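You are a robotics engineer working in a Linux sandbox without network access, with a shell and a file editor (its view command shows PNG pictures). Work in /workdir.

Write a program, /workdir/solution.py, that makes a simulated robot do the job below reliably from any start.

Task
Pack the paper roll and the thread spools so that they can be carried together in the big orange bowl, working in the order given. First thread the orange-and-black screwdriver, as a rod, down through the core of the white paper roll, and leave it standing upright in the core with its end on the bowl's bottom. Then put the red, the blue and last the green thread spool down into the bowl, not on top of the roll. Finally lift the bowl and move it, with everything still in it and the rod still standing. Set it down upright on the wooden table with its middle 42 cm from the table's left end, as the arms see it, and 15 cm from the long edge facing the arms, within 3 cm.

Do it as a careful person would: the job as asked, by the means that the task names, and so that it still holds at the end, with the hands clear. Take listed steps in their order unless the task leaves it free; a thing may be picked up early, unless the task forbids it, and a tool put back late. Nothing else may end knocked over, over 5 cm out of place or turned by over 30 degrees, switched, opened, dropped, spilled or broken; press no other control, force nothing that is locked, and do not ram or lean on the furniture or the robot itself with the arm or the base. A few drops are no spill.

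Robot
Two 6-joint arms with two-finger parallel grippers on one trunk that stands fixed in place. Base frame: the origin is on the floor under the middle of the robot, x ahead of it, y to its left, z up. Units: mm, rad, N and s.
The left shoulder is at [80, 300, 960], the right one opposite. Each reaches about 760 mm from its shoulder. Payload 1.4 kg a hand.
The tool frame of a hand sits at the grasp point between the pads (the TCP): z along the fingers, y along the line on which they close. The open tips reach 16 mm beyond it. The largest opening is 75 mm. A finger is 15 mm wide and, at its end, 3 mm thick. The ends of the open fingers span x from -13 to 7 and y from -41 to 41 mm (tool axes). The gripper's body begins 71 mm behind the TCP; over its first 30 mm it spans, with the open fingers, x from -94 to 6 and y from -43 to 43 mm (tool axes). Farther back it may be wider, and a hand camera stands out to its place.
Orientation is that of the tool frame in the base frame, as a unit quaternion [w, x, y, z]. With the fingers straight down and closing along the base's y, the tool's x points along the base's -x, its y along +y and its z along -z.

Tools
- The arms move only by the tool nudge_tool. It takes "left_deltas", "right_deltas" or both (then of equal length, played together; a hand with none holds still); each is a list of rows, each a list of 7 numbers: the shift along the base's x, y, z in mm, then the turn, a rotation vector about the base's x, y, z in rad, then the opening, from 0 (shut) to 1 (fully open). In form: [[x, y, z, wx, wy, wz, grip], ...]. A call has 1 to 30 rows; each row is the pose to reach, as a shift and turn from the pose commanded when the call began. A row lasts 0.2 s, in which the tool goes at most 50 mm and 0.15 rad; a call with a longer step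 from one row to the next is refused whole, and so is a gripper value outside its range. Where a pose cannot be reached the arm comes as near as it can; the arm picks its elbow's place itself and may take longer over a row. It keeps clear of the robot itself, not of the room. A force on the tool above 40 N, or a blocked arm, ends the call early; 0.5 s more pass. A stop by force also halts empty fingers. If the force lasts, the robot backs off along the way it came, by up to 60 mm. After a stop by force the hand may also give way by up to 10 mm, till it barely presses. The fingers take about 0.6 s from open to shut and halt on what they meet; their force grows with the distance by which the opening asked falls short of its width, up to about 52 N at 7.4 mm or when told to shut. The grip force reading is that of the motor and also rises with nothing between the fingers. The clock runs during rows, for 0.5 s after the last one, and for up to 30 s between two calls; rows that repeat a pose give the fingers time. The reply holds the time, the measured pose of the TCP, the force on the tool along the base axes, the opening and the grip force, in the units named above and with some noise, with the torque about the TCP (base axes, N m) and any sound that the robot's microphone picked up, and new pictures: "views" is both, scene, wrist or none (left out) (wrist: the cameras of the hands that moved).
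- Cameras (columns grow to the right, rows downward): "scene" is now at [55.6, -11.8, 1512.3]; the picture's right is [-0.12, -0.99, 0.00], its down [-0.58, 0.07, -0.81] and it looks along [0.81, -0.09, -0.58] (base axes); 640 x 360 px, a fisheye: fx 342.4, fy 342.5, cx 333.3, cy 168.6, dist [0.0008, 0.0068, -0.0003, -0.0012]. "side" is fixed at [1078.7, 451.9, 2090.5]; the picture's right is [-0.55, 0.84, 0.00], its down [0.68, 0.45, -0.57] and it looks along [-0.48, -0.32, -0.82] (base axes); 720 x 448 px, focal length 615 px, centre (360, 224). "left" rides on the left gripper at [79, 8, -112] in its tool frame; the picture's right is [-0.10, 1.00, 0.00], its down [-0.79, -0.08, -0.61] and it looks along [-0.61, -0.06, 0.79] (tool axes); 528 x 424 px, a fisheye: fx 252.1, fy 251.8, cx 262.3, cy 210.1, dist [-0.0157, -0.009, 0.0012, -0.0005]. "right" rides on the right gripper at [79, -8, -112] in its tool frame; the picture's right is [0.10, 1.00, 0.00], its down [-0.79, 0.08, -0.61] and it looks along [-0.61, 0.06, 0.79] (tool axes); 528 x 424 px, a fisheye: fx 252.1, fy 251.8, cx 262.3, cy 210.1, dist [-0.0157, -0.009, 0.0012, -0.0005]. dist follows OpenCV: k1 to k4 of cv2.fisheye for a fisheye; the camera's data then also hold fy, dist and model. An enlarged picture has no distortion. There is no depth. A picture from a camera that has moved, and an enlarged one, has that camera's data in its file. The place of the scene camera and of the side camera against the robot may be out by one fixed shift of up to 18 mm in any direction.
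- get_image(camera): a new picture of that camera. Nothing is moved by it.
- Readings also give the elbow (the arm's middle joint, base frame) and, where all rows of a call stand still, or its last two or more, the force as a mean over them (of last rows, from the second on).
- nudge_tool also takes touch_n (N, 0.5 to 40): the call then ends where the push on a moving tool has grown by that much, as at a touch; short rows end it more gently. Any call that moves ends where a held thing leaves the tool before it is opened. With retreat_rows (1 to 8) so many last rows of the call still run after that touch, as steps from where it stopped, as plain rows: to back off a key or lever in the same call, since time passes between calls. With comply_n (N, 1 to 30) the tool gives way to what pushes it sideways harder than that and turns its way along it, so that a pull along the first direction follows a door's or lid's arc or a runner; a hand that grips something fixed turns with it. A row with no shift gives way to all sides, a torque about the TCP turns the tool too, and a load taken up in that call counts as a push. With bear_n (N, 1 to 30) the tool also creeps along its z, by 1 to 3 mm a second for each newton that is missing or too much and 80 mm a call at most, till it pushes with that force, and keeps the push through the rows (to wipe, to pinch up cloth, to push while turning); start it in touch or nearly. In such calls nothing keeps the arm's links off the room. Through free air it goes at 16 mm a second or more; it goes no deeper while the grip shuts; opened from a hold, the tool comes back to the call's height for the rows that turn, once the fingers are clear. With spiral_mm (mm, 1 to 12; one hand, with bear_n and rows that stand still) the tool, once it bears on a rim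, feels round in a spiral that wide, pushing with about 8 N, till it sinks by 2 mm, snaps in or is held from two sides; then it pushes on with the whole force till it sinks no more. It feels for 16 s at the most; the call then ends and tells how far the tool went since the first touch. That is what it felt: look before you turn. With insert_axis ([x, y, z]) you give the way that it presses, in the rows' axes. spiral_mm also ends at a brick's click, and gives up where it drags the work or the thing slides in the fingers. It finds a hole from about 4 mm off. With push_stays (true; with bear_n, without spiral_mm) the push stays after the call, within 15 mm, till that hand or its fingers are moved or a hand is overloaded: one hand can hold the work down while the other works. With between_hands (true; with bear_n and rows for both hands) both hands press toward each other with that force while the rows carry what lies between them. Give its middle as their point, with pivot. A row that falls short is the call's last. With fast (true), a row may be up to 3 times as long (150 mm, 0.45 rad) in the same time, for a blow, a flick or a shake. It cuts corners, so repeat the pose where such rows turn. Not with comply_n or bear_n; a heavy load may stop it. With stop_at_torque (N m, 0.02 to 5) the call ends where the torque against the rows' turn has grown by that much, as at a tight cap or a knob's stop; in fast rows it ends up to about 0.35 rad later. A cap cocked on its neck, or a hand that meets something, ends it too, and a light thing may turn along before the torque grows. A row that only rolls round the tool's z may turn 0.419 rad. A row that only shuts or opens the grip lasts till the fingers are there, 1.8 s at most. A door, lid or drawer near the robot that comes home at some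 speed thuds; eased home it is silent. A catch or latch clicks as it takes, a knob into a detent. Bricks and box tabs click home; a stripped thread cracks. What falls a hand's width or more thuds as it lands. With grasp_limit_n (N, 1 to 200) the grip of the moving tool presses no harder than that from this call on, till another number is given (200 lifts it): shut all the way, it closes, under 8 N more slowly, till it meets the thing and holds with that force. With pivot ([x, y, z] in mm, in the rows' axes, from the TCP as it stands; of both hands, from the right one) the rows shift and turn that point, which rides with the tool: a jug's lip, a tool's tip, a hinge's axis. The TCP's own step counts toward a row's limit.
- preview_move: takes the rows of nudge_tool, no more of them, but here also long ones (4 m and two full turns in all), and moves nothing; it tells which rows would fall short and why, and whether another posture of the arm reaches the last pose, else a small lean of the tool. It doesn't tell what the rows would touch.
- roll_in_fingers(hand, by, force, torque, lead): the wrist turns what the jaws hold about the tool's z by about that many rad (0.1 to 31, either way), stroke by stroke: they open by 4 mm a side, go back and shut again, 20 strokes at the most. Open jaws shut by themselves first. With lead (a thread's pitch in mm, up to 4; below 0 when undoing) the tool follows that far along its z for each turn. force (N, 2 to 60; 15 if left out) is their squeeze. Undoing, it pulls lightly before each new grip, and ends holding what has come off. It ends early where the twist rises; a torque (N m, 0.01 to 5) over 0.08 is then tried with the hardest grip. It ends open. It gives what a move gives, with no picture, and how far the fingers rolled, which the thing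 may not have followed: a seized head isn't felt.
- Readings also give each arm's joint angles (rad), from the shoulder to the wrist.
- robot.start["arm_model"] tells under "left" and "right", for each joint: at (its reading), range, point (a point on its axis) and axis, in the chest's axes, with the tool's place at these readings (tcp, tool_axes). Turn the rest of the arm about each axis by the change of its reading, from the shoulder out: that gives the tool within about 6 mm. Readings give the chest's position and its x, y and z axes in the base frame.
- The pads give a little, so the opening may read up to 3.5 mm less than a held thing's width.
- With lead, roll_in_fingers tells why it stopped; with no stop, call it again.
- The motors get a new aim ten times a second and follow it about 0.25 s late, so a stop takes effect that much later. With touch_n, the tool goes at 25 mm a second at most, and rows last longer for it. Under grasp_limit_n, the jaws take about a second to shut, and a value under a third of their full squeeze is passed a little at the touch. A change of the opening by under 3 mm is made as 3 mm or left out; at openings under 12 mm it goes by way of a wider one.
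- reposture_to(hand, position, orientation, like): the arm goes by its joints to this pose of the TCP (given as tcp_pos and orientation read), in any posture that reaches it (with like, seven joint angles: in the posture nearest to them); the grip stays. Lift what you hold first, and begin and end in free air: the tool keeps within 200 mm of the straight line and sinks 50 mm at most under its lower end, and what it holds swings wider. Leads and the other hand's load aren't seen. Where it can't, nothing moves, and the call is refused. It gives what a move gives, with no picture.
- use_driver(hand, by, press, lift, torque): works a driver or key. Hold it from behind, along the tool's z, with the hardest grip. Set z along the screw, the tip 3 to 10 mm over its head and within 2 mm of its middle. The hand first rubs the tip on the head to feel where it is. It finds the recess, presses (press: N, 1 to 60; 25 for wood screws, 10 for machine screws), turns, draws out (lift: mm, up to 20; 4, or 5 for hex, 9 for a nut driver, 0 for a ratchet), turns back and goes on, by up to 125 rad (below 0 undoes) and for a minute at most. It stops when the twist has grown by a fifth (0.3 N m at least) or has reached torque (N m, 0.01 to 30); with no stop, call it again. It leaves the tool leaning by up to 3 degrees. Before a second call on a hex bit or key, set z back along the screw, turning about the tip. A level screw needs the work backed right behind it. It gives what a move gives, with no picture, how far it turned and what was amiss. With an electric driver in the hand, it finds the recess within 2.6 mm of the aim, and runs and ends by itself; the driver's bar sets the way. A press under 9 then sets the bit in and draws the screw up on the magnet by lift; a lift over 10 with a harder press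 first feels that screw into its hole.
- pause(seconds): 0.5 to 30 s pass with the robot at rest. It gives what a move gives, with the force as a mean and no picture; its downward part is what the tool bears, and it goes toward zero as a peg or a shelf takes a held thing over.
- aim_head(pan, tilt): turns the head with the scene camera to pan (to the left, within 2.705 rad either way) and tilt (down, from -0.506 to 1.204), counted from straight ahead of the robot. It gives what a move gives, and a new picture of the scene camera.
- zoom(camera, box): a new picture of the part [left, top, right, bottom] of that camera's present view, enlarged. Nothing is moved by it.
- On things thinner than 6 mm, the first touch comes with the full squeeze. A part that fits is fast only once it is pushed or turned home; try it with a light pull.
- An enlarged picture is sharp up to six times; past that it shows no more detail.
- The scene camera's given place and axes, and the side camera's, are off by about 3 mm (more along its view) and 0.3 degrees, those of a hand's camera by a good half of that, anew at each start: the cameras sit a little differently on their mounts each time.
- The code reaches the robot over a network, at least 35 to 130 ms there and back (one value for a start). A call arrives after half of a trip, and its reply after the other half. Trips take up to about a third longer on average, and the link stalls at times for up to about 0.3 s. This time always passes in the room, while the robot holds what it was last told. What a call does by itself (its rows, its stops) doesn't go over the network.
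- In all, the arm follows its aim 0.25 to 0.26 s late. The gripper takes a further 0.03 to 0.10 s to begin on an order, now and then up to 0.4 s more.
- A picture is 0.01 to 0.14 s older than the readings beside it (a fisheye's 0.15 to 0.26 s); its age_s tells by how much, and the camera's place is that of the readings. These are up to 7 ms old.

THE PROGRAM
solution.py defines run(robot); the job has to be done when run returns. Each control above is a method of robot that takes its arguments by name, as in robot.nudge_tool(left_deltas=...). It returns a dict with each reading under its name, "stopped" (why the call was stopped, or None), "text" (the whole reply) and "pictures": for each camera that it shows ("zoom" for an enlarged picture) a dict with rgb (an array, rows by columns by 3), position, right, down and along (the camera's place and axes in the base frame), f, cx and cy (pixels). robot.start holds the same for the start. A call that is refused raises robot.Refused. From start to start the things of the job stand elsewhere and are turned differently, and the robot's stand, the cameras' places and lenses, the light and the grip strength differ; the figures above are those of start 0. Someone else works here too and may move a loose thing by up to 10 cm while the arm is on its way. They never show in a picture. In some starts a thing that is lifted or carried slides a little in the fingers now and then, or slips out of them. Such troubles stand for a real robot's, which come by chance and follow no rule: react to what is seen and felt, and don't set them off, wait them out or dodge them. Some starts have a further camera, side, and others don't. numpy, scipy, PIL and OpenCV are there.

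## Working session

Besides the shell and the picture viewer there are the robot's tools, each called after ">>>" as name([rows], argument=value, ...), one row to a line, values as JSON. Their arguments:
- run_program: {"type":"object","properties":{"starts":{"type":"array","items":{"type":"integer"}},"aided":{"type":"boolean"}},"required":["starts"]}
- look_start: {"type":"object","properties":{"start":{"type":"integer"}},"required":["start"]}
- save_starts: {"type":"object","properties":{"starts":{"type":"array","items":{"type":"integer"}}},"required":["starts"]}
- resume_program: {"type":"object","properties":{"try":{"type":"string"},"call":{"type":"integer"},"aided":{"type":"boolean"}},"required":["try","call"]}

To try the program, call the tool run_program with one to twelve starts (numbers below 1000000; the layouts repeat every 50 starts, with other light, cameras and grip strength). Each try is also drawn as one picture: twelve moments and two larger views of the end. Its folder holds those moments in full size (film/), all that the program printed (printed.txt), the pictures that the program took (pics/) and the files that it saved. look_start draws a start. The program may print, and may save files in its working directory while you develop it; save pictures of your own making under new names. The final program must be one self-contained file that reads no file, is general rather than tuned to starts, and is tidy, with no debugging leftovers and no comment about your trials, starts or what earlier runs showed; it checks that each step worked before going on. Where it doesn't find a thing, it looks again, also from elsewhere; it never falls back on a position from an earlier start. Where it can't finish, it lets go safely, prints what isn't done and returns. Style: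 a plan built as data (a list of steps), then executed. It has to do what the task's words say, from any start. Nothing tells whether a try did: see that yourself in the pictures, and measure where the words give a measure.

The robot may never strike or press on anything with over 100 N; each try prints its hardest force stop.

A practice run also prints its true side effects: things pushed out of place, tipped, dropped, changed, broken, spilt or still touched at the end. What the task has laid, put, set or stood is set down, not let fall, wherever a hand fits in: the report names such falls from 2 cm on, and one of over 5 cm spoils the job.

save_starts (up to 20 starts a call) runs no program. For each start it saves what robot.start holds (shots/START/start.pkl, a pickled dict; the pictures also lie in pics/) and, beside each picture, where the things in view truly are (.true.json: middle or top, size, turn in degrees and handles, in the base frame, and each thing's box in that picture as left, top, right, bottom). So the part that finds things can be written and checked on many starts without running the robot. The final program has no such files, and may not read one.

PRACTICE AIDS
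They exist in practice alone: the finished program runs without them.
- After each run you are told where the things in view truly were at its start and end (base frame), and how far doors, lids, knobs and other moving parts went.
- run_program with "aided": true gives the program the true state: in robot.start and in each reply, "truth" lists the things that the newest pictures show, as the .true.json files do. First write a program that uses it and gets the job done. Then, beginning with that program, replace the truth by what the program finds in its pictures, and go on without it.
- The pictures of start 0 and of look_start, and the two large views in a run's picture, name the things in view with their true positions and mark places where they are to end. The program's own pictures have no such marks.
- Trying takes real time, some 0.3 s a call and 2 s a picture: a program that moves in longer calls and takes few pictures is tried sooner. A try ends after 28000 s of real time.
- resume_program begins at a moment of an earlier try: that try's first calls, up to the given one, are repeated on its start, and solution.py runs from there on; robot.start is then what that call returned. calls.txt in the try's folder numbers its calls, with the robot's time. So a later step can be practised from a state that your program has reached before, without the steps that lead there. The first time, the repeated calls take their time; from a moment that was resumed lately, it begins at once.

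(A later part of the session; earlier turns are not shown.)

```bash
cd /workdir && cat src/a_base.py && cat src/d_scene.py
```

```text
"""Pack the roll and the spools in the bowl, then carry the bowl to its place.

Everything is measured in the frame of the scene camera. Each arm is tied to
that frame by pictures from its own camera, since its readings are off by some
degrees. Lengths are in mm and angles in rad.
"""
import copy
import itertools
from dataclasses import dataclass
from functools import partial

import cv2
import numpy as np
from scipy import linalg, ndimage
from scipy.sparse.csgraph import dijkstra
from scipy.spatial.transform import Rotation

# ---------------------------------------------------------------- the job

PLAN = [
    {"do": "survey", "with": {}, "says": "find the table and the bowl"},
    {"do": "thread_rod", "with": {}, "says": "stand the screwdriver in the roll's core"},
    {"do": "pack_spool", "with": {"colour": "red"}, "says": "put the red spool into the bowl"},
    {"do": "pack_spool", "with": {"colour": "blue"}, "says": "put the blue spool into the bowl"},
    {"do": "pack_spool", "with": {"colour": "green"}, "says": "put the green spool into the bowl"},
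    {"do": "carry_bowl", "with": {"from_left_end": 420.0, "from_front_edge": 150.0},
     "says": "carry the bowl to its place"},
]
ATTEMPTS = 6


class Trouble(Exception):
    """A step did not go as it should."""


# ---------------------------------------------------------------- geometry

X, Y, UP = np.eye(3)


def norm(v):
    return np.linalg.norm(v, axis=-1)


def unit(v):
    v = np.asarray(v, float)
    return v / np.maximum(norm(v), 1e-9)[..., None]


def flat(v):
    return np.asarray(v, float) * (1, 1, 0)


def times(amount, vector):
    return np.asarray(amount, float)[..., None] * vector


def heading(angle):
    return times(np.cos(angle), X) + times(np.sin(angle), Y)


def bearing(v):
    return np.arctan2(v[..., 1], v[..., 0])


def ramp(value, low, high):
    return np.clip((value - low) / (high - low), 0, 1)


def turn(axis, angle=1.0):
    """Rotation matrix (or a stack of them) about an axis, or of a rotation vector."""
    vector = times(angle, axis)
    return Rotation.from_rotvec(vector.reshape(-1, 3)).as_matrix().reshape(vector.shape + (3,))


def transposed(matrix):
    return np.swapaxes(matrix, -1, -2)


def apply(matrix, v):
    return (matrix @ np.asarray(v, float)[..., None])[..., 0]


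def axes_along(z, x=(0.83, 0.47, 0.31)):
    """A frame with its z along z and its x as near to x as that allows."""
    z = unit(z)
    y = unit(np.cross(z, x))
    return np.stack(np.broadcast_arrays(np.cross(y, z), y, z), -1)


def combinations(*ranges):
    """One array for each range, together running through all their combinations."""
    return np.array(list(itertools.product(*ranges)), float).T


def all_round(count):
    return np.arange(count) * 2 * np.pi / count


class Pose:
    """A frame or a stack of frames; a @ b is b, given within a, as seen from outside a."""

    def __init__(self, position, axes=np.eye(3)):
        stack = np.broadcast_shapes(np.shape(position)[:-1], np.shape(axes)[:-2])
        self.position = np.broadcast_to(np.asarray(position, float), stack + (3,))
        self.axes = np.broadcast_to(axes, stack + (3, 3))

    def __matmul__(self, other):
        return Pose(self.position + apply(self.axes, other.position), self.axes @ other.axes)

    def __add__(self, shift):
        return Pose(self.position + shift, self.axes)

    def __getitem__(self, index):
        return Pose(self.position[index], self.axes[index])

    @property
    def inverse(self):
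        return Pose(-apply(transposed(self.axes), self.position), transposed(self.axes))

    @property
    def axis(self):
        return self.axes[..., 2]

    @property
    def lean(self):
        return np.arccos(np.minimum(abs(self.axis[..., 2]), 1))

    def at(self, distance):
        return self.position + times(distance, self.axis)

    def carry(self, points):
        return self.position[..., None, :] + points @ transposed(self.axes)

    def local(self, points):
        return (points - self.position) @ self.axes

    def nudged(self, change):
        """Shifted and turned by six numbers along the outer axes."""
        return Pose(self.position + change[..., :3], turn(change[..., 3:]) @ self.axes)

    def change_to(self, other):
        turned = Rotation.from_matrix(other.axes @ transposed(self.axes)).as_rotvec()
        return np.concatenate([other.position - self.position, turned], -1)


def solid(profile, count=48):
    """Points on a body of revolution about z, given as (height, radius) rows."""
    ring = heading(all_round(count))
    return np.concatenate([radius * ring + height * UP for height, radius in profile])


class Shape:
    """The room that a body of revolution takes, from the corners of its half section."""
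    PIXEL, BORDER = 0.5, 80.0

    def __init__(self, section):
        section = np.asarray(section, float)
        self.origin = np.array([section[:, 0].min() - self.BORDER, 0])
        corners = np.rint((section - self.origin) / self.PIXEL).astype(np.int32)
        mask = np.zeros(corners.max(0) + int(self.BORDER / self.PIXEL), np.uint8)
        inside = cv2.fillPoly(mask, [corners[:, ::-1].copy()], 1) > 0
        self.field = self.PIXEL * (ndimage.distance_transform_edt(~inside)
                                   - ndimage.distance_transform_edt(inside))
        self.skin = solid(section[section[:, 1] > 0], 8)

    def distance(self, points):
        section = np.stack([points[..., 2], norm(points[..., :2])], -1)
        wanted = (section - self.origin) / self.PIXEL + 0.5
        within = np.clip(wanted, 0, np.array(self.field.shape) - 1)
        rows, columns = np.moveaxis(within.astype(int), -1, 0)
        return self.field[rows, columns] + self.PIXEL * norm(wanted - within)


# ---------------------------------------------------------------- the things

TABLE_ABOUT = 900.0     # where the search for the table's top begins
TABLE_THICK = 40.0

# The bowl and the roll as (height, radius); heights count from the bowl's foot.
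BOWL_OUTSIDE = np.array([
    (0, 51.5), (5, 64.5), (12, 72), (17, 78), (22, 83.5), (28, 88.7), (35, 93.4), (42, 96.1),
    (50, 98.1), (70, 101.8), (96, 107.2), (98, 110), (100, 110), (101, 109)])
BOWL_INSIDE = np.array([
    (101, 105), (96, 103.2), (70, 97.8), (50, 94), (42, 91.8), (35, 88.5), (28, 83),
    (20, 75), (12, 65), (7, 52)])
BOWL_FLOOR, RIM_HEIGHT = 7.0, 101.0
ROLL_TOP, ROLL_RADIUS, CORE_RADIUS = 105.0, 53.0, 19.5
CORE_DEPTH = ROLL_TOP - BOWL_FLOOR

# The screwdriver as (distance toward its butt, radius), from where the fingers take it.
ROD_TIP, ROD_END = -153.0, 51.0
ROD_BIT = np.array([(ROD_TIP, 1.0), (-149, 2.5), (-138, 2.5)])
ROD_SHAFT = np.array([(distance, 2.5) for distance in np.linspace(-138, -52, 7)])
ROD_KNOB = np.array([(-52, 7), (-50, 11.5), (-45, 13.3), (-35, 12.4), (-26, 13.2)])
ROD_GRIP = np.array([(-26, 13.4), (-13, 15.6), (5, 16.6), (20, 16.6), (34, 16.5)])
ROD_BUTT = np.array([(40, 16.6), (45, 15), (49, 10), (ROD_END, 4)])
ROD_REST = 15.5         # height of the handle's middle when it lies on the table
ROD_DROOP = 0.05        # it then slopes down to its tip

SPOOL_HALF, SPOOL_BODY_HALF = 22.0, 18.0
SPOOL_RADIUS, SPOOL_BODY_RADIUS = 15.0, 12.6
# Where a spool's middle comes to rest between the roll and the bowl's wall.
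GAP_RADIUS, GAP_STANDING, GAP_LYING = 68.0, 52.0, 38.0
# The threads' log(red / green) and log(blue / green), less those of the table.
THREADS = {"red": (0.70, 0.10), "blue": (-0.25, 0.52), "green": (-0.40, -0.02)}

SPOOL = Shape([(-SPOOL_HALF, 0), (-SPOOL_HALF, SPOOL_RADIUS), (0, SPOOL_RADIUS),
               (SPOOL_HALF, SPOOL_RADIUS), (SPOOL_HALF, 0)])
SHAPES = {
    "bowl": Shape([(0, 0), *BOWL_OUTSIDE, *BOWL_INSIDE, (BOWL_FLOOR, 0)]),
    "roll": Shape([(BOWL_FLOOR, CORE_RADIUS), (BOWL_FLOOR, ROLL_RADIUS),
                   (ROLL_TOP, ROLL_RADIUS), (ROLL_TOP, CORE_RADIUS)]),
    "screwdriver": Shape([(ROD_TIP, 0), *ROD_BIT, *ROD_SHAFT, *ROD_KNOB, *ROD_GRIP, *ROD_BUTT,
                          (ROD_END, 0)]),
    **dict.fromkeys(THREADS, SPOOL),
}


# ---------------------------------------------------------------- where the arms can go

ROOMY = 22.0            # clearance kept on free moves
FLOOR = 35.0            # and so much more over the table, where things may have been moved
TABLE_MARGIN = 20.0     # the table counts as this much larger
PACKED_DOUBT = 4.0      # and so does a spool down in the bowl
CLUTTER_HEIGHT = 220.0  # other things may stand behind those of the job, up to this height


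def between(start, stop, count):
    return start + times(np.linspace(0, 1, count), stop - start)


class Scene:
    """What is known of the table, the things and the arms."""

    def __init__(self, arms):
        self.arms = arms
        self.table = None
        self.bowl = None
        self.loose = {}         # poses of things on the table
        self.packed = {"roll": Pose(np.zeros(3))}   # and of those in the bowl, within its frame
        self.clutter_from = 0.0
        self.tried = []         # grasps that came to nothing
        self.random = np.random.default_rng(0)

    @property
    def things(self):
        return {"bowl": self.bowl, **self.loose,
                **{name: self.bowl @ pose for name, pose in self.packed.items()}}

    @property
    def bowl_edges(self):
        return filled_bowl_edges(self.packed["roll"].position)

    def push_back_clutter(self):
        farthest = max(pose.carry(SHAPES[name].skin)[:, 0].max() for name, pose in self.things.items())
        self.clutter_from = max(self.clutter_from, farthest + 35)

    def distance(self, points, ignore=(), floor=0.0):
        """How far points are from the things, from what may stand behind them and from the table."""
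        height = points[..., 2] - self.table.height
        gaps = [np.maximum(self.clutter_from - points[..., 0], height - CLUTTER_HEIGHT)]
        if "table" not in ignore:
            gaps.append(np.maximum(height - floor, -self.table.inset(points) - TABLE_MARGIN))
        for name, pose in self.things.items():
            if name not in ignore:
                doubt = PACKED_DOUBT if name in THREADS and name in self.packed else 0.0
                gaps.append(SHAPES[name].distance(pose.local(points)) - doubt)
        return np.min(gaps, 0)

    def clearance(self, arm, joints, opening=None, ignore=(), laden=False, floor=0.0):
        """The least gap round the arm at each of these joints; laden counts in what it holds."""
        hand = hand_spheres(arm.opening if opening is None else opening)
        if laden and arm.load:
            skin = arm.hold.carry(SHAPES[arm.load].skin)
            hand = np.r_[hand, np.c_[skin, np.zeros(len(skin))]]
        centres, radii = arm.spheres(joints, hand)
        gaps = self.distance(centres, ignore, floor)
        for other in self.arms:
            if other is not arm and other.name not in ignore:
                for centre, radius in zip(*other.spheres(other.joints, ROUGH_HAND)):
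                    gaps = np.minimum(gaps, norm(centres - centre) - radius - 15)
        return (gaps - radii).min(-1)

    def ease(self, arm, poses, least_gap, ample_gap, **how):
        """A cost for each pose: none with room and reach to spare, infinite where they lack."""
        joints = arm.joints_for(poses)
        spare = leeway(joints)
        gaps = np.full(spare.shape, -np.inf)
        reached = np.flatnonzero(spare > 0.04)
        for chunk in np.array_split(reached, len(reached) // 500 + 1):
            if len(chunk):
                gaps.flat[chunk] = self.clearance(arm, joints.reshape(-1, 6)[chunk], **how)
        cost = (1 - ramp(spare, 0.04, 0.25)) ** 2 + 2 * (1 - ramp(gaps, least_gap, ample_gap)) ** 2
        return np.where(gaps > least_gap, cost, np.inf)

    def route(self, arm, goal):
        """Joints to pass on a short way to the goal that keeps clear, with the load over the table."""
        def room(joints):
            gaps = self.clearance(arm, joints, laden=True, floor=FLOOR)
            if arm.load:
                gaps = np.minimum(gaps, self.table.inset((arm.model(joints)[0] @ arm.hold).position))
            return gaps

        ends = np.array([arm.joints, goal])
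        end_poses, end_room = arm.model(ends)[0], room(ends)

        def free(joints):
            away = norm(arm.model(joints)[0].position[:, None] - end_poses.position)
            return room(joints) > np.minimum(ROOMY, (end_room - 2 + 0.1 * away).min(1))

        for scatter in (0.0, 0.2, 0.35, 0.6):
            nodes = ends
            if scatter:
                raised = end_poses + combinations((0, -50, -120), (0,), (30, 70, 130, 200)).T[:, None]
                tries = np.r_[arm.joints_for(raised).reshape(-1, 6),
                              between(*ends, 250) + self.random.normal(0, scatter, (250, 6))]
                tries = tries[leeway(tries) > 0.08]
                nodes = np.r_[ends, tries[free(tries)]]
            corners = arm.spheres(nodes, ROUGH_HAND)[0]
            lengths = (norm(corners[:, None] - corners).max(-1) + 80 * norm(nodes[:, None] - nodes))
            costs, checked = lengths + 30, set()
            for _ in range(300):
                before = dijkstra(costs, indices=1, return_predecessors=True)[1]
                if before[0] < 0:
                    break
                chain = [0]
                while chain[-1] != 1:
                    chain.append(before[chain[-1]])
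                for a, b in set(zip(chain, chain[1:])) - checked:
                    if not free(between(nodes[a], nodes[b], int(lengths[a, b] / 15) + 3)).all():
                        costs[a, b] = costs[b, a] = np.inf
                        break
                    checked.add((a, b))
                else:
                    return nodes[chain]
        raise Trouble(f"the {arm.name} arm has no clear way")

    def viewpoints(self, arm, target, distances, gap):
        """Joints at which the hand's camera looks at the target from one of these distances."""
        direction, tilt, roll, distance = combinations(
            np.linspace(-0.9, 0.9, 7), np.linspace(0.1, 1.3, 7), np.linspace(-1.6, 1.6, 9), distances)
        axes = hand_axes(bearing(target - arm.base) + direction, tilt) @ turn(UP, roll)
        poses = Pose(target - apply(axes, times(distance, CLEAR_SIGHT) + CAMERA_AT), axes)
        joints = arm.joints_for(poses)
        good = np.isfinite(self.ease(arm, poses, gap, gap + 1, laden=True))
        return joints[good & (leeway(joints) > 0.15) & (poses.position[:, 0] > 300)]


# ---------------------------------------------------------------- how to take and put things

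HOVER = 60.0
TIP_GAP = 2.5           # between the fingers' ends and the table
SPOOL_PAD = np.array([-1.5, 0.0, 6.0])  # a spool held so near the fingers' ends goes deepest
GRASP_TILTS = np.arange(-0.7, 1.1, 0.1)
# Ways to take the screwdriver, the best first: where along it, with what opening, and
# by how much the fingers turn it as they shut.
ROD_TAKINGS = [(0, 56, 0), (0, 45, 0), (-38, 42, 0), (-80, 24, 0), (-120, 24, 0),
               (0, 72, 0.5), (0, 72, -0.5)]
RIM_OPENING = 36.0
SPOOL_HOVER = 150.0     # height of a spool's middle before it goes down into the bowl
GAP_MIDDLE = 79.0       # between the roll and the bowl's rim
RELEASE_PLAY = 8.0      # how far the fingers open to let a spool go
THREADING_DEPTHS = np.array([-35.0, -12.0, 12.0, 45.0, 75.0, CORE_DEPTH - 6, CORE_DEPTH + 5])


def cheapest(costs, lack="there is no way to do it"):
    if not np.isfinite(costs).any():
        raise Trouble(lack)
    return np.unravel_index(np.argmin(costs), np.shape(costs))


def backed_off(arm, poses, shift, pivot=np.zeros(3)):
    """The poses shifted, with the fingers tipped outward as far as the arm's reach then asks for."""
    moved = (poses + shift) @ Pose(pivot)
    across = unit(np.cross(moved.position - arm.base, UP))
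    least = np.clip(arm.joints_for(poses)[..., 2] - 1e-3, JOINT_LOW[2] + 0.02, JOINT_LOW[2] + 0.12)
    tipped = np.zeros(moved.position.shape[:-1])
    for _ in range(14):
        result = Pose(moved.position, turn(across, tipped) @ moved.axes) @ Pose(-pivot)
        straight = arm.joints_for(result)[..., 2] < least
        if not straight.any():
            break
        tipped = tipped + 0.03 * straight
    return result


def way_down(arm, pose, gaps):
    """Stages on the way to a pose, along the fingers' faces."""
    return backed_off(arm, pose, times(gaps, way_out(pose)))


@dataclass
class Taking:
    arm: Arm
    pose: Pose
    opening: float
    laying: Pose = None     # where the tool is to lay the thing down again, for a better hold


def grasps(scene, arm, name, poses, opening):
    """The poses, held back from the table as far as need be, and a cost for taking a thing so."""
    hand = hand_spheres(opening)
    lowest = poses.position[..., 2] + (poses.axes[..., 2, :] @ hand[:, :3].T - hand[:, 3]).min(-1)
    held_back = np.maximum(scene.table.height + TIP_GAP - lowest, 0)
    poses = poses + times(held_back, way_out(poses))
    costs = (held_back / 6) ** 2 + abs(poses.axes[..., 2, 1])
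    for tried in scene.tried:
        unlike = norm(poses.position - tried.position) / 20 + norm(norm(poses.axes - tried.axes)) / 0.3
        costs += 1.5 * np.exp(-unlike ** 2)
    camera = poses.position + apply(poses.axes, CAMERA_AT)
    costs[(held_back > 9) | (camera[..., 2] < scene.table.height + 33)] = np.inf
    open_to = np.isfinite(costs)
    costs[open_to] += scene.ease(arm, poses[open_to], 3, 18, opening=opening, ignore=("table", name))
    for gap in (HOVER, HOVER / 2):
        open_to = np.isfinite(costs)
        above = way_down(arm, poses[open_to], gap)
        costs[open_to] += np.where(leeway(arm.joints_for(above)) > 0.04, 0, np.inf)
    return poses, costs


def poses_round(target, pad, direction, slope, ways, sides):
    """The tool with its pad at a target (or at each of many), by (way round, tilt, side).

    The angles count from a line through the target that has that direction and slope.
    """
    line = Pose(target, turn(UP, direction) @ turn(Y, -slope))
    line = Pose(line.position[..., None, None, None, :], line.axes[..., None, None, None, :, :])
    axes = hand_axes(np.reshape(ways, (-1, 1, 1)), GRASP_TILTS[:, None], sides)
    return line @ Pose(-apply(axes, pad), axes)


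def poses_on_rod(rod, station, sides):
    slope = np.arctan2(rod.axis[..., 2], norm(rod.axis[..., :2]))
    return poses_round(rod.at(station), PAD, bearing(rod.axis), slope, all_round(2), sides)


def spool_taking(scene, colour):
    """How to take a spool: near its top, and by its ends if it lies."""
    spool = scene.loose[colour]
    for arm in sorted(scene.arms, key=lambda a: norm(a.base - spool.position) - 200 * a.side):
        placing_tilt = np.interp(norm(scene.bowl.position - arm.base), (560, 660), (0.6, 0.8))
        if spool.lean < 0.5:
            ways = bearing(spool.position - arm.base) + np.linspace(-1.5, 1.5, 21)
            choices = [(19, ways, 56.0), (19, ways, 42.0)]
        else:
            ways = bearing(spool.axis) + all_round(2)
            choices = [(11, ways + np.pi / 2, 64.0), (2, ways, 56.0), (2, ways, 42.0)]
        for above, ways, opening in choices:
            sides = np.linspace(-0.4, 0.4, 9) if spool.lean > 0.5 else np.zeros(1)
            poses = poses_round(spool.position + above * UP, SPOOL_PAD, 0.0, 0.0, ways, sides)
            poses, costs = grasps(scene, arm, colour, poses, opening)
            costs += abs(GRASP_TILTS - placing_tilt)[:, None]
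            if np.isfinite(costs).any():
                return Taking(arm, poses[cheapest(costs)], opening)
    raise Trouble(f"the {colour} spool can't be taken where it is")


def threading_poses(scene, hold, direction, lean, depth):
    """The tool's pose that has the screwdriver's tip so deep in the core."""
    level = axes_along(hold.axis, UP).T
    axes = turn(UP, direction) @ turn(Y, lean) @ level
    mouth = scene.things["roll"].at(ROLL_TOP)
    return Pose(mouth + times(-ROD_TIP - depth, axes @ hold.axis) - axes @ hold.position, axes)


def threading(scene, arm, hold):
    """The best way of the hand down to the core's bottom, as (direction, leans), and its cost."""
    direction, first, last = combinations(
        bearing(scene.bowl.position - arm.base) + np.linspace(-0.9, 0.9, 13),
        np.linspace(-0.3, 0.06, 7), (-0.12, -0.06, 0.0, 0.06))
    leans = first[:, None] + times(last - first, ramp(THREADING_DEPTHS, -35, CORE_DEPTH))
    poses = threading_poses(scene, hold, direction[:, None], leans, THREADING_DEPTHS)
    spare = leeway(arm.joints_for(poses)).min(1)
    costs = np.where(spare > 0.04, (1 - ramp(spare, 0.04, 0.25)) ** 2, np.inf)
    costs += 2 * abs(first) + 3 * (0.06 - last)
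    costs += scene.ease(arm, poses[:, -1], 8, 25, opening=FULL_OPENING)
    best = costs.argmin()
    return (direction[best], leans[best]), costs[best]


def room_round_rod(scene, rod):
    return scene.distance(rod.carry(SHAPES["screwdriver"].skin), ("table", "screwdriver")).min(-1)


def laying_places(scene, arm):
    """Free places for the screwdriver, in which it lies about crosswise to the arm."""
    inset, aside, direction = combinations(
        np.arange(40.0, 170.0, 25), np.arange(-210.0, 220.0, 35),
        np.add.outer((-np.pi / 2, np.pi / 2), (-0.4, 0, 0.4)).ravel())
    places = arm.base + times(aside, Y)
    places += times(inset - (places - scene.table.corner) @ scene.table.inward, X)
    laid = lying_rod(places, bearing(places - arm.base) + direction, scene.table.height)
    return laid[(room_round_rod(scene, laid) > 30) & (scene.table.inset(laid.at(ROD_TIP)) > 5)]


def rod_grasps(scene, arm, rod, sides, station=0, opening=56):
    return grasps(scene, arm, "screwdriver", poses_on_rod(rod, station, sides), opening)


def rod_taking(scene):
    """How to take the screwdriver: to thread it, or else to lay it down so that this can be done."""
    lying, all_sides, few_sides = scene.loose["screwdriver"], all_round(62), np.linspace(-0.3, 0.3, 7)
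    for arm in sorted(scene.arms, key=lambda a: norm(a.base - lying.position)):
        onward = np.full((2, len(GRASP_TILTS), 1), np.inf)
        holds = poses_on_rod(lying, 0, 0).inverse @ lying
        for tilt in np.flatnonzero(GRASP_TILTS < 0):
            onward[0, tilt] = threading(scene, arm, holds[0, tilt, 0])[1]
        poses, costs = rod_grasps(scene, arm, lying, all_sides)
        if (costs + onward).min() < 2.0:
            return Taking(arm, poses[cheapest(costs + onward)], 56)

        laid = laying_places(scene, arm)
        again = (rod_grasps(scene, arm, laid, few_sides)[1] + onward).min((1, 2, 3))
        again += norm(laid.position - lying.position) / 300 - ramp(scene.table.inset(laid.position), 40, 70)
        usable = np.isfinite(again) | (np.arange(len(again)) == 0)
        laid, again = laid[usable], again[usable] + 1
        for station, opening, skew in ROD_TAKINGS:
            rod = Pose(lying.position, turn(UP, skew) @ lying.axes)
            if skew and room_round_rod(scene, rod) < 3:
                continue
            poses, costs = rod_grasps(scene, arm, rod, all_sides, station, opening)
            costs[~pinches_freely(rod, station)] = np.inf
            laid_poses, laid_costs = rod_grasps(scene, arm, laid, few_sides, station, opening)
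            total = again[:, None, None] + 0.5 * (laid_costs.min(-1) + costs.min(-1))
            if not station and (costs + onward).min() < total.min() + 1.0:
                return Taking(arm, poses[cheapest(costs + onward)], opening)
            if np.isfinite(total).any():
                place, way, tilt = cheapest(total)
                return Taking(arm, poses[way, tilt, costs[way, tilt].argmin()], opening,
                              laid_poses[place, way, tilt, laid_costs[place, way, tilt].argmin()])
    raise Trouble("the screwdriver can't be taken where it lies")


def pinches_freely(rod, station):
    """By (way round, tilt): whether the fingers shut on that part, and not on a thicker one."""
    shape = SHAPES["screwdriver"]
    hand = hand_spheres(-2 * shape.distance(station * UP))
    points = rod.local(poses_on_rod(rod, station, 0.0).carry(hand[:, :3]))
    return (shape.distance(points) - hand[:, 3]).min((-1, -2)) > -3.5


def pinched(hold):
    """A thing's pose in the tool's frame once the fingers have centred it and lined it up."""
    by_its_ends = abs(hold.axis[1]) > 0.8
    return Pose(hold.position * (1, 0, 1), axes_along(hold.axis * (Y if by_its_ends else X + UP)))


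def way_into_gap(scene, arm, placing):
    """Stages from above down to a placing, which keep to the gap's middle as long as they can."""
    placing = Pose(placing.position[..., None, :], placing.axes[..., None, :, :])
    spool = (placing @ arm.hold).position - scene.bowl.position
    rises = (SPOOL_HOVER - spool[..., 2]) * (1, 0.7, 0.45, 0.25, 0.1, 0, 0)
    outward = np.minimum(GAP_MIDDLE - norm(spool[..., :2]), 0.3 * rises)
    return backed_off(arm, placing, times(rises, UP) + times(outward, unit(flat(spool))), arm.hold.position)


def spool_placing(scene, arm):
    """The stages of the hand's way that gets its spool lowest in the gap round the roll.

    The spots nearest to the arm are filled first, so that no spool has to go between two others.
    """
    aside, slant, tilt, radius = combinations(
        np.linspace(-1.7, 1.7, 35), (-0.4, -0.2, 0.0, 0.2, 0.4), np.arange(0.45, 1.05, 0.04),
        (69.5, 71.0, 73.0, 76.0))
    around, hold = bearing(arm.base - scene.bowl.position) + aside, arm.hold
    axes = hand_axes(around + np.pi + slant, tilt)
    poses = Pose(scene.bowl.position + times(radius, heading(around)) - apply(axes, hold.position), axes)
    skin, hand = hold.carry(SPOOL.skin), hand_spheres(arm.width + RELEASE_PLAY + 1.5)
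    heights, hand_gaps = np.full((2, len(aside)), np.inf)
    sinking = np.flatnonzero(leeway(arm.joints_for(poses + 65 * UP)) > 0.04)
    for height in np.arange(96, GAP_STANDING - 16, -2):
        lowered = poses[sinking] + height * UP
        gaps = (scene.distance(lowered.carry(hand[:, :3])) - hand[:, 3]).min(-1)
        fits = (gaps > 2) & (scene.distance(lowered.carry(skin)).min(-1) > 1)
        sinking = sinking[fits]
        heights[sinking], hand_gaps[sinking] = height, gaps[fits]
    costs = heights - 0.5 * np.minimum(hand_gaps, 5) + 5 * abs(aside)
    costs += 0.04 * norm(flat(poses.position - arm.pose.position))
    best = np.argsort(costs)[:min(400, np.isfinite(costs).sum())]
    ways, costs = way_into_gap(scene, arm, poses[best] + times(heights[best], UP)), costs[best]
    costs += 3 * scene.ease(arm, ways[:, :3], 3, 7, opening=arm.width + 1.5).max(1)
    costs += 3 * scene.ease(arm, ways[:, 3:], 0.5, 1, opening=arm.width + 1.5).max(1)
    return ways[cheapest(costs, "the hand finds no room in the bowl")]


def rim_grasps(scene, shift):
    """For both hands, poses on opposite sides of the rim that they can also reach after the shift."""
    around, tilt = np.meshgrid(np.pi / 2 + np.linspace(-0.9, 0.9, 19), np.arange(0.2, 1.3, 0.05),
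                               indexing="ij")
    options = []
    for arm in scene.arms:
        side = around if arm.side > 0 else around - np.pi
        axes = hand_axes(around - np.pi / 2, tilt, -0.14 * arm.side)
        depth = np.interp(tilt, (0.8, 1.25), (17, 7))
        middle = PAD - times(depth / np.cos(tilt - 0.39), unit((0.38, 0, 0.92)))
        poses = Pose(106 * heading(side) + RIM_HEIGHT * UP - apply(axes, middle), axes)
        start = scene.bowl @ poses
        costs = scene.ease(arm, start, 2, 9, opening=RIM_OPENING, ignore=("left", "right"))
        for moved in (way_down(arm, start, HOVER), start + 35 * UP,
                      start + shift, start + shift + 35 * UP):
            spare = leeway(arm.joints_for(moved))
            costs += np.where(spare > 0.04, (1 - ramp(spare, 0.04, 0.25)) ** 2, np.inf)
        options.append((poses, costs + 0.5 * tilt))
    best, = cheapest(sum(costs.min(1) for _, costs in options), "the hands can't reach the bowl's rim")
    return [poses[best, costs[best].argmin()] for poses, costs in options]
```

```bash
cd /workdir && cat src/b_vision.py
```

```text
# ---------------------------------------------------------------- pictures

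def ratio(first, second):
    return np.log((first + 12) / (second + 12))


def light(channel):
    return np.log(channel + 40)


def whiteness(green, blue):
    return (green + blue) / max(np.percentile(green + blue, 90), 1)


# For each kind of edge the channels, of which one at least is higher inside it than outside.
EDGE_KINDS = {
    "orange": lambda r, g, b: [ratio(r, g), ratio(g, b) * ramp(np.mean(r > 245), 0, 0.2)],
    "grey": lambda r, g, b: [ratio(b, r)],
    "dark": lambda r, g, b: [-light(g)],
    "pale": lambda r, g, b: [light(b)],
    "either": lambda r, g, b: [light(g), -light(g)],
    "white": lambda r, g, b: [whiteness(g, b)],
    "black": lambda r, g, b: [-whiteness(g, b)],
}


def black_corners(rgb):
    """A mask of what lies outside a round lens's picture."""
    patches = ndimage.label(rgb.max(-1) < 6)[0]
    at_corners = patches[[0, 0, -1, -1], [0, -1, 0, -1]]
    return cv2.dilate(np.isin(patches, at_corners[at_corners > 0]).astype(np.uint8), np.ones((9, 9)))


class View:
    """A picture with its camera."""

    def __init__(self, picture):
        self.camera = Pose(picture["position"],
                           np.array([picture[k] for k in ("right", "down", "along")], float).T)
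        self.focal = np.array([picture["f"], picture.get("fy", picture["f"])])
        self.centre = np.array([picture["cx"], picture["cy"]])
        self.fisheye = picture["dist"] if picture.get("model") == "fisheye" else None
        self.size = np.array(picture["rgb"].shape[1::-1])
        self.rgb = cv2.GaussianBlur(picture["rgb"].astype(np.float32), (0, 0), 0.7)
        self.hidden = black_corners(self.rgb)
        self.maps = {}

    def map(self, name):
        """The picture's channels in which an edge of that kind may show."""
        if name not in self.maps:
            channels = EDGE_KINDS[name](*np.moveaxis(self.rgb, -1, 0))
            self.maps[name] = np.stack(channels, -1).astype(np.float32)
        return self.maps[name]

    def taken_from(self, camera):
        other = copy.copy(self)
        other.camera = camera
        return other

    def hiding(self, clouds):
        """The same picture, less what lies behind these convex clouds of points."""
        other = copy.copy(self)
        other.hidden = self.hidden.copy()
        for cloud in clouds:
            pixels = self.project(cloud[self.camera.local(cloud)[:, 2] > 30])
            if len(pixels) > 2:
                hull = cv2.convexHull(np.clip(pixels, -5000, 5000).astype(np.int32))
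                cv2.fillConvexPoly(other.hidden, hull, 1)
        return other

    @property
    def eye(self):
        return self.camera.position

    def project(self, points):
        local = self.camera.local(points)
        if self.fisheye is None:
            return self.centre + self.focal * local[..., :2] / np.maximum(local[..., 2:], 1e-3)
        angle = np.arctan2(norm(local[..., :2]), local[..., 2])
        bent = angle * np.polyval([*self.fisheye[::-1], 1], np.minimum(angle, 1.6) ** 2)
        return self.centre + self.focal * times(bent, unit(local[..., :2]))

    def shows(self, pixels, border=3):
        inside = ((pixels > border) & (pixels < self.size - border)).all(-1)
        return inside & (self.sample(self.hidden, pixels) == 0)

    def resolves(self, pixels):
        """Which pixels show, and not in the midst of glare."""
        darkest = cv2.erode(self.rgb[..., 1], np.ones((5, 5)))
        return self.shows(pixels) & (self.sample(darkest, pixels) < 242)

    def pixels_per_mm(self, point):
        return self.focal[0] / norm(point - self.eye)

    @staticmethod
    def sample(image, pixels):
        rows = (pixels.reshape(-1, pixels.shape[-2], 2) - 0.5).astype(np.float32)
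        values = cv2.remap(image, rows, None, cv2.INTER_LINEAR, borderMode=cv2.BORDER_REPLICATE)
        return values.reshape(pixels.shape[:-1] + image.shape[2:])

    def tints(self, points):
        """log(red / green), log(blue / green) and log(green) at points of the room."""
        red, green, blue = np.moveaxis(np.log(self.sample(self.rgb, self.project(points)) + 8), -1, 0)
        return np.stack([red - green, blue - green, green], -1)


def plane_grid(x_range, y_range, height, step):
    x, y = np.meshgrid(np.arange(*x_range, step), np.arange(*y_range, step), indexing="ij")
    return np.stack([x, y, np.full_like(x, height)], -1)


# An edge is (kind, points, outward normals).
# The functions below give them in the thing's own frame, for an eye in that frame.

def outline(profile, eye, count):
    """Evenly spaced points on the silhouette of a convex body of revolution."""
    points = solid(profile)
    local = (points - eye) @ axes_along(points.mean(0) - eye)
    image = local[:, :2] / local[:, 2:]
    hull = cv2.convexHull(image.astype(np.float32), returnPoints=False)[:, 0]
    hull = np.r_[hull, hull[0]]
    run = np.r_[0, np.cumsum(norm(np.diff(image[hull], axis=0)))]
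    wanted = (np.arange(count) + 0.5) * run[-1] / count
    side = np.searchsorted(run, wanted) - 1
    start, stop = points[hull[side]], points[hull[side + 1]]
    rim = start + times((wanted - run[side]) / (run[side + 1] - run[side]), stop - start)
    normals = unit(np.cross(stop - start, rim - eye))
    return rim, times(np.sign(((rim - points.mean(0)) * normals).sum(1)), normals)


def flanks(profile, eye, count):
    """The two long sides of a body of revolution."""
    heights = np.linspace(profile[0][0] + 2, profile[-1][0] - 2, count)
    radii = np.interp(heights, *np.transpose(profile))
    side = unit(np.cross(UP, eye))
    points = np.concatenate([times(heights, UP) + times(sign * radii, side) for sign in (1, -1)])
    return points, np.repeat([side, -side], count, axis=0)


def front_arc(height, radius, outward, eye, count, width=1.0):
    """The part of a ring round the axis that faces the eye."""
    radial = heading(bearing(eye) + np.linspace(-width, width, count))
    points = height * UP + radius * radial
    normals = unit(np.cross(np.cross(UP, radial), points - eye))
    return points, times(np.sign(outward * normals[:, 2]), normals)


def roll_edges(eye):
    return [("white", *outline([(ROLL_TOP, ROLL_RADIUS)], eye, 60)),
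            ("black", *outline([(ROLL_TOP, CORE_RADIUS)], eye, 24))]


def bowl_edges(eye):
    return [("orange", *outline(BOWL_OUTSIDE, eye, 130))]


def spool_edges(eye):
    body = [(5 - SPOOL_BODY_HALF, SPOOL_BODY_RADIUS), (SPOOL_BODY_HALF - 5, SPOOL_BODY_RADIUS)]
    edges = [("dark", *flanks(body, eye, 8))]
    for end in (1, -1):
        radius = SPOOL_RADIUS if end * eye[2] > SPOOL_BODY_HALF else SPOOL_BODY_RADIUS
        edges.append(("dark", *front_arc(end * SPOOL_BODY_HALF, radius, end, eye, 8, 0.8)))
    cap = [(np.copysign(h, eye[2]), SPOOL_RADIUS) for h in (SPOOL_BODY_HALF, SPOOL_HALF)]
    return edges + [("pale", *outline(cap, eye, 16))]


def handle_edges(eye):
    points, normals = outline(np.r_[ROD_GRIP[1:], ROD_BUTT], eye, 40)
    butt = points[:, 2] > ROD_GRIP[-1, 0] + 1
    return [("grey", *flanks(ROD_GRIP, eye, 14)),
            ("orange", *flanks(ROD_KNOB[1:], eye, 5)),
            ("orange", points[butt], normals[butt]),
            ("grey", *front_arc(*ROD_GRIP[0], -1, eye, 8)),
            ("grey", *front_arc(*ROD_GRIP[-1], 1, eye, 8))]


def rod_edges(eye):
    """Those of the handle, and those of the shaft that the handle doesn't hide."""
    edges = handle_edges(eye)
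    for kind, points, normals in (("dark", *outline(ROD_BIT, eye, 14)),
                                  ("either", *flanks(ROD_SHAFT, eye, 12))):
        sight_lines = points + times(np.linspace(20, 180, 17)[:, None], unit(eye - points))
        open_to = SHAPES["screwdriver"].distance(sight_lines).min(0) > 0
        edges.append((kind, points[open_to], normals[open_to]))
    return edges


def caps_edges(eye):
    """A spool's flanges, of which only the nearer shows from along its axis."""
    ends = (1, -1) if abs(unit(eye)[2]) < 0.6 else (np.sign(eye[2]),)
    return [("pale", *outline([(end * h, SPOOL_RADIUS) for h in (SPOOL_BODY_HALF, SPOOL_HALF)], eye, 24))
            for end in ends]


def placed_edges(edges, pose, view):
    return [(name, pose.carry(points), normals @ pose.axes.T)
            for name, points, normals in edges(pose.local(view.eye)) if len(points)]


def edge_pixels(view, points, normals):
    pixels = view.project(points)
    return pixels, unit(view.project(points + 0.3 * normals) - pixels)


def best_shift(view, edges, reach, steps=14, cap=0.3):
    """The shift of the edges in the picture (pixels) that suits it best, and its score."""
    line = np.linspace(-reach, reach, 2 * steps + 1)
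    shifts = combinations(line, line).T[:, None]
    gap = max(1.4 * reach / steps, 1.5)
    contrasts = []
    for name, points, normals in edges:
        pixels, outward = edge_pixels(view, points, normals)
        inside, outside = (view.sample(view.map(name), pixels + shifts + side * gap * outward)
                           for side in (-1, 1))
        contrasts.append(np.clip((inside - outside).max(-1), -cap, cap) * view.shows(pixels + shifts))
    scores = np.concatenate(contrasts, 1).mean(1) / cap
    return shifts[scores.argmax(), 0], scores.max()


def snap(view, edges, reach):
    """For each edge point the picture's own edge near it, as (point, pixel, normal, found)."""
    blur = max(1.0, reach / 8)
    offsets = np.arange(-reach - 3 * blur, reach + 3 * blur, 0.5)
    weights = np.exp(-0.5 * (offsets / reach) ** 2) * (abs(offsets) <= reach)
    matches = []
    for name, points, normals in edges:
        pixels, outward = edge_pixels(view, points, normals)
        across = view.sample(view.map(name), pixels[:, None] + times(offsets, outward[:, None]))
        drop = (-2 * blur * ndimage.gaussian_filter1d(across, 2 * blur, axis=1, order=1)).max(-1)
        peak = np.clip((drop * weights).argmax(1), 1, len(offsets) - 2)
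        before, top, after = (drop[np.arange(len(peak)), peak + k] for k in (-1, 0, 1))
        fine = np.clip(0.5 * (before - after) / np.minimum(before - 2 * top + after, -1e-9), -1, 1)
        found = pixels + times(offsets[peak] + 0.5 * fine, outward)
        matches.append((points, found, outward, (top > 0.02) & view.shows(found)))
    return [np.concatenate(column) for column in zip(*matches)]


def solve(residual, x, mean, information, scale, noise):
    """Robust least squares with a Gaussian prior; gives the estimate and its information."""
    for _ in range(3):
        r = residual(x)
        jacobian = np.stack([residual(x + step) - r for step in 1e-4 * np.eye(len(x))], 1) / 1e-4
        weighted = jacobian.T / (1 + (r / scale) ** 2) / noise ** 2
        total = weighted @ jacobian + information
        x = x - np.linalg.solve(total, weighted @ r + information @ (x - mean))
    return x, total


def fit_edges(model, edges, mean, covariance, reach, noise=1.5):
    """Fit a model, which turns numbers into a view and a thing's pose, to the picture's edges.

    reach (mm) is how far off the edges may be at first. Gives the numbers, their covariance
    and the share of the edge points in sight that the picture bears out.
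    """
    information = np.linalg.inv(covariance)

    def pixels(x, points):
        view, pose = model(x)
        return view.project(pose.carry(points))

    view, pose = model(mean)
    placed = placed_edges(edges, pose, view)
    points = np.concatenate([edge[1] for edge in placed])
    scale = view.pixels_per_mm(points.mean(0))
    own, wanted = pose.local(points), view.project(points) + best_shift(view, placed, reach * scale)[0]
    x, total = solve(lambda x: (pixels(x, own) - wanted).ravel(),
                     mean, mean, information, 1e3, 4 * scale)

    def residual(x):
        return ((pixels(x, own) - found) * outward).sum(1)

    fine = max(2.5, 1.2 * scale)
    for band in (max(reach * scale / 3, 2 * fine), max(reach * scale / 6, 1.5 * fine), fine, fine):
        view, pose = model(x)
        points, found, outward, good = snap(view, placed_edges(edges, pose, view), band)
        own, found, outward = pose.local(points[good]), found[good], outward[good]
        x, total = solve(residual, x, mean, information, band / 4, noise * max(scale, 1))
    shown = max(view.resolves(view.project(points)).sum(), 0.4 * len(points), good.sum())
    return x, np.linalg.inv(total), (abs(residual(x)) < 0.55 * fine).sum() / shown


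def spread(shift, turned=0.0):
    """The covariance of a pose that may be off by so much along and about the axes."""
    return np.diag((np.r_[np.broadcast_to(shift, 3), np.broadcast_to(turned, 3)] + 1e-4) ** 2)


def fit_thing(view, pose, edges, covariance, reach):
    """The thing's pose as the picture shows it, and how well the picture bears it out."""
    x, _, support = fit_edges(lambda x: (view, pose.nudged(x)), edges, np.zeros(6), covariance, reach)
    return pose.nudged(x), support


def fit_in_views(views, pose, edges, covariance, reach):
    """As fit_thing, from several pictures."""
    x, supports = np.zeros(6), []
    for view in views:
        *fit, support = fit_edges(lambda x: (view, pose.nudged(x)), edges, x, covariance, reach)
        supports.append(support)
        if support > 0.35:
            x, covariance = fit
    return pose.nudged(x), np.mean(supports)


def likeness(view, pose, edges, reach):
    """A quick score for the thing being within reach (mm) of this pose."""
    return best_shift(view, placed_edges(edges, pose, view), reach * view.pixels_per_mm(pose.position),
                      steps=int(np.clip(reach, 5, 10)), cap=0.4)[1]


# ---------------------------------------------------------------- finding things

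@dataclass
class Table:
    corner: np.ndarray      # of the top, where the front edge meets the left end
    inward: np.ndarray      # from the front edge
    rightward: np.ndarray   # from the left end

    @property
    def height(self):
        return self.corner[2]

    def inset(self, points):
        """How far points lie inside the front edge and the left end."""
        return np.minimum((points - self.corner) @ self.inward,
                          (points - self.corner) @ self.rightward)

    def grid(self, above, step, insets):
        return plane_grid(self.corner[0] + insets, (-800.0, self.corner[1]), self.height + above, step)

    def tint(self, view):
        points = self.grid(0, 12, (0, 280))
        tints = view.tints(points)[view.shows(view.project(points))]
        return np.median(tints, 0) if len(tints) else np.zeros(3)


def peaks(score, count, apart):
    """Indices of the highest local maxima."""
    where = np.argwhere(score == ndimage.maximum_filter(score, apart))
    return [tuple(i) for i in where[np.argsort(-score[tuple(where.T)])[:count]]]


def bowl_candidates(view, height):
    """Where the picture is orange and suggests the bowl's outline, the likeliest first."""
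    grid = plane_grid((250.0, 900.0), (-600.0, 600.0), height + 65, 5)
    orange = view.tints(grid)[..., 0]
    orange = ramp(orange - np.median(orange), 0.15, 0.35) * view.shows(view.project(grid))
    orange = ndimage.gaussian_filter(orange, 14)
    feet = grid[::8, ::8][orange[::8, ::8] > 0.4 * orange.max()] - 65 * UP
    return sorted(map(Pose, feet), key=lambda foot: -likeness(view, foot, filled_bowl_edges(), 30))[:3]


def filled_bowl_edges(roll_offset=np.zeros(3)):
    def edges(eye):
        return bowl_edges(eye) + [(name, points + roll_offset, normals)
                                  for name, points, normals in roll_edges(eye - roll_offset)]
    return edges


def strongest_border(view, starts, along, outward, depths):
    """The straight edge of the wood beyond starts: a point on it, its normal and its strength.

    depths are how far below the top the borders lie that show at this edge.
    """
    distances = np.arange(0.0, 900.0, 2.0)
    slopes = np.linspace(-0.1, 0.1, 41)
    shifts = np.rint(np.multiply.outer(slopes, (starts - starts.mean(0)) @ along) / 2).astype(int)
    columns = np.clip(shifts[..., None] + np.arange(len(distances)), 0, len(distances) - 1)
    scores = 1.0
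    for depth in depths:
        points = starts[:, None] + times(distances, outward) - depth * UP
        change = ndimage.gaussian_filter1d(view.tints(points), 1.2, axis=1, order=1)
        drop = np.clip(-change[..., 0], 0, None) + 0.3 * abs(change[..., 2])
        drop = np.minimum(drop, 0.05) * view.shows(view.project(points))
        scores = scores * drop[np.arange(len(starts))[:, None], columns].mean(1) ** (1 / len(depths))
    best = scores.max(0)
    first = np.argmax(best > 0.75 * best.max())
    nearest = first + best[first:first + 8].argmax()
    slope = slopes[scores[:, nearest].argmax()]
    return starts.mean(0) + distances[nearest] * outward, unit(outward - slope * along), best[nearest]


def find_table(view, foot):
    """The table's corner, from its front edge before the bowl and its left end beside it."""
    starts = foot + times(np.arange(-400.0, 300.0, 10.0), Y) - 60 * X
    front, forward, front_score = strongest_border(view, starts, Y, -X, (0, TABLE_THICK))
    starts = front + times(np.arange(15.0, 260.0, 5.0), X) + (foot[1] + 200 - front[1]) * Y
    left, _, left_score = strongest_border(view, starts, X, Y, (0,))
    leftward = np.cross(forward, UP)
    corner = front + ((left - front) @ leftward) * leftward
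    return Table(corner, -forward, -leftward), min(front_score, left_score)


def in_sight(view, bowl, points):
    """Which points are in the picture and not hidden by the bowl."""
    return view.hiding([bowl.carry(solid(BOWL_OUTSIDE + (0, 3)))]).shows(view.project(points))


def lying_rod(place, direction, height):
    """The screwdriver on the table, with its handle at place and its butt toward direction."""
    return Pose(flat(place) + (height + ROD_REST) * UP,
                axes_along(heading(direction) + ROD_DROOP * UP, UP))


def grip_like(tint):
    """How well a tint, less that of the table, suits the screwdriver's black grip."""
    return ramp(-tint[..., 2], 0.2, 0.6) * ramp(tint[..., 1] - tint[..., 0], 0.05, 0.25)


def rod_candidates(view, table, bowl):
    """Where a dark grip, an orange knob and a thin shaft line up."""
    step = 3.0
    grid = table.grid(ROD_REST, step, (-75, 430))
    tint = view.tints(grid) - table.tint(view)
    light = tint[..., 2] - ndimage.median_filter(tint[..., 2], 9)
    maps = {
        "grip": grip_like(tint),
        "knob": ramp(tint[..., 0], 0.04, 0.2),
        "thin": ramp(abs(light), 0.03, 0.25),
    }
    # Stripes along the screwdriver: map, from, to, nearest to and farthest from its axis, weight.
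    stripes = [("grip", -23, 30, 0, 9, 1.0), ("grip", -28, 35, 27, 33, -0.7),
               ("knob", -49, -31, 0, 8, 0.7), ("knob", -52, -28, 24, 30, -0.7),
               ("knob", 37, 48, 0, 8, 0.2),
               ("thin", -153, -65, 0, 4, 0.8), ("thin", -153, -65, 14, 20, -0.8)]
    seen = in_sight(view, bowl, grid)
    offsets = plane_grid((-165.0, 166.0), (-165.0, 166.0), 0.0, step)
    directions = all_round(72)
    scores = np.zeros((len(directions), *grid.shape[:2]), np.float32)
    for score, direction in zip(scores, directions):
        along, across = offsets @ heading(direction), abs(offsets @ heading(direction + np.pi / 2))
        for name, image in maps.items():
            masks = [(weight, (along >= a) & (along <= b) & (across >= c) & (across <= d))
                     for part, a, b, c, d, weight in stripes if part == name]
            kernel = sum(weight * mask / mask.sum() for weight, mask in masks)
            score += cv2.filter2D(image * seen, -1, kernel, borderType=cv2.BORDER_CONSTANT)
    best = scores.max(0)
    return [lying_rod(grid[i], directions[scores[:, i[0], i[1]].argmax()], table.height)
            for i in peaks(best, 3, 15) if best[i] > 1.4]


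def tint_along(view, thing, heights, radius):
    """The tint of the side that a body of revolution turns to the camera."""
    eye = thing.local(view.eye)
    points = np.concatenate([front_arc(h, radius, 1, eye, 5, 0.6)[0] for h in heights])
    return np.median(view.tints(thing.carry(points)), 0)


def find_rod(view, table, bowl):
    """The screwdriver lying on the table, or None."""
    for guess in rod_candidates(view, table, bowl):
        rod, support = fit_thing(view, guess, rod_edges, spread((20, 20, 1), (0, 0, 0.15)), 12)
        grip, knob = (tint_along(view, rod, heights, 13) - table.tint(view)
                      for heights in ((-15, 0, 15), (-44, -38, -33)))
        if support > 0.3 and grip[2] < -0.4 and knob[0] > 0.1 and table.inset(rod.position) > -30:
            return rod
    return None


def find_fallen_rod(views, table, bowl):
    """The screwdriver however it rests in or on the bowl, from views from several sides, or None."""
    grid = bowl.position + [plane_grid((-160, 161), (-160, 161), h, 8.0) for h in range(24, 200, 8)]
    grip = np.mean([grip_like(view.tints(grid) - table.tint(view)) * view.shows(view.project(grid))
                    for view in views], 0)
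    grip = ndimage.gaussian_filter(grip, 1.2) - 0.7 * ndimage.gaussian_filter(grip, 4)
    around, slope = combinations(all_round(18), np.linspace(-1.2, 1.2, 9))
    axes = axes_along(times(np.cos(slope), heading(around)) + times(np.sin(slope), UP))
    guesses = [Pose(grid[index] - 4 * each[:, 2], each) for index in peaks(grip, 2, 5) for each in axes]
    guesses.sort(key=lambda rod: -sum(likeness(view, rod, rod_edges, 6) for view in views))
    fits = []
    for rod in guesses[:6]:
        for reach in (10, 5):
            rod, support = fit_in_views(views, rod, rod_edges, spread(reach, reach / 60), reach)
        fits.append((rod, support))
    rod, support = max(fits, key=lambda fit: fit[1])
    return rod if support > 0.35 else None


def thread_colour(view, spool, table):
    """The name of the thread's colour, or None where it is no thread."""
    tint = tint_along(view, spool, (-6, 0, 4), SPOOL_BODY_RADIUS) - table.tint(view)
    name = min(THREADS, key=lambda colour: norm(tint[:2] - THREADS[colour]))
    return name if norm(tint[:2] - THREADS[name]) < 0.5 and tint[2] < -0.25 else None


def spool_candidates(view, table, bowl, colour):
    """Small dark patches of about that colour."""
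    grid = table.grid(SPOOL_RADIUS + 3, 3.0, (-10, 430))
    tint = view.tints(grid) - table.tint(view)
    distances = {name: norm(tint[..., :2] - mean) for name, mean in THREADS.items()}
    like = ramp(-tint[..., 2], 0.2, 0.7) * ramp(-distances[colour], -0.55, -0.25)
    like *= distances[colour] <= np.min(list(distances.values()), 0)
    score = ndimage.gaussian_filter(like, 2) - 1.5 * ndimage.gaussian_filter(like, 8)
    score[~in_sight(view, bowl, grid)] = 0
    return [grid[i] for i in peaks(score, 5, 11) if score[i] > 0.1]


def fit_spool(view, near, height):
    """The spool near a point, standing or lying, and how well the picture bears it out."""
    ray = unit(near - view.eye)

    def guess(above, axis):
        return Pose(near + ray * (height + above - near[2]) / ray[2], axes_along(axis))

    lying = max((guess(SPOOL_RADIUS, heading(a)) for a in all_round(24)[:12]),
                key=lambda spool: likeness(view, spool, spool_edges, 14))
    fits = [fit_thing(view, guess(SPOOL_HALF, UP), spool_edges, spread((20, 20, 1)), 14),
            fit_thing(view, lying, spool_edges, spread((20, 20, 1), (0, 0, 0.3)), 14)]
    return max(fits, key=lambda fit: fit[1])


def on_bare_wood(view, table, spool):
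    """Whether the table's top shows round the spool, as it doesn't round a part of a larger thing."""
    ring = flat(spool.position) + table.height * UP + 42 * heading(all_round(24))
    wooden = norm((view.tints(ring) - table.tint(view))[:, :2]) < 0.17
    return table.inset(spool.position) > -5 and np.mean(wooden & view.shows(view.project(ring))) > 0.35


def find_spool(view, table, bowl, colour, least):
    """The spool of that colour on the table, or None."""
    fits = [fit_spool(view, near, table.height) for near in spool_candidates(view, table, bowl, colour)]
    for spool, support in sorted(fits, key=lambda fit: -fit[1]):
        if support > least and on_bare_wood(view, table, spool):
            if thread_colour(view, spool, table) == colour:
                return spool
    return None


def find_standing_rod(view, roll):
    """The screwdriver as it leans in the roll's core with its tip on the bowl's bottom, or None."""
    def standing(direction, lean):
        axis = unit(UP + lean * heading(direction))
        at_mouth = roll.at(ROLL_TOP) + min(90 * lean, CORE_RADIUS - 3) * heading(direction)
        return Pose(at_mouth + (-ROD_TIP - CORE_DEPTH / axis[2]) * axis, axes_along(axis))

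    guesses = [standing(0, 0)] + [standing(*how) for how in itertools.product(all_round(10), (0.14, 0.27))]
    guesses.sort(key=lambda rod: -likeness(view, rod, handle_edges, 6))
    rod, support = max((fit_thing(view, guess, handle_edges, spread((6, 6, 1.5), (0.08, 0.08, 0)), 6)
                        for guess in guesses[:3]), key=lambda fit: fit[1])
    at_mouth = roll.local(rod.at(ROD_TIP + CORE_DEPTH))
    return rod if support > 0.35 and norm(at_mouth[:2]) < CORE_RADIUS + 6 else None


def spools_in_gap(view, bowl):
    """The spools that show between the roll and the bowl's wall, standing or lying."""
    view = view.hiding([bowl.carry(solid([(ROLL_TOP, ROLL_RADIUS + 2)]))])
    around = all_round(36)
    spools = []
    for height, axes in ((GAP_STANDING, np.eye(3)), (GAP_LYING, axes_along(heading(around + np.pi / 2)))):
        guesses = bowl @ Pose(GAP_RADIUS * heading(around) + height * UP, axes)
        scores = np.array([likeness(view, guesses[i], caps_edges, 7) for i in range(len(around))])
        for index in np.argsort(-scores)[:np.sum(scores > 0.4)]:
            if likeness(view, guesses[index], caps_edges, 7) > 0.35:
                spool, support = fit_thing(view, guesses[index], caps_edges, spread(5, 0.15), 7)
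                if support > 0.6 and all(norm(spool.position - s.position) > 22 for s in spools):
                    spools.append(spool)
                    view = view.hiding([spool.carry(SPOOL.skin)])
    return spools
```

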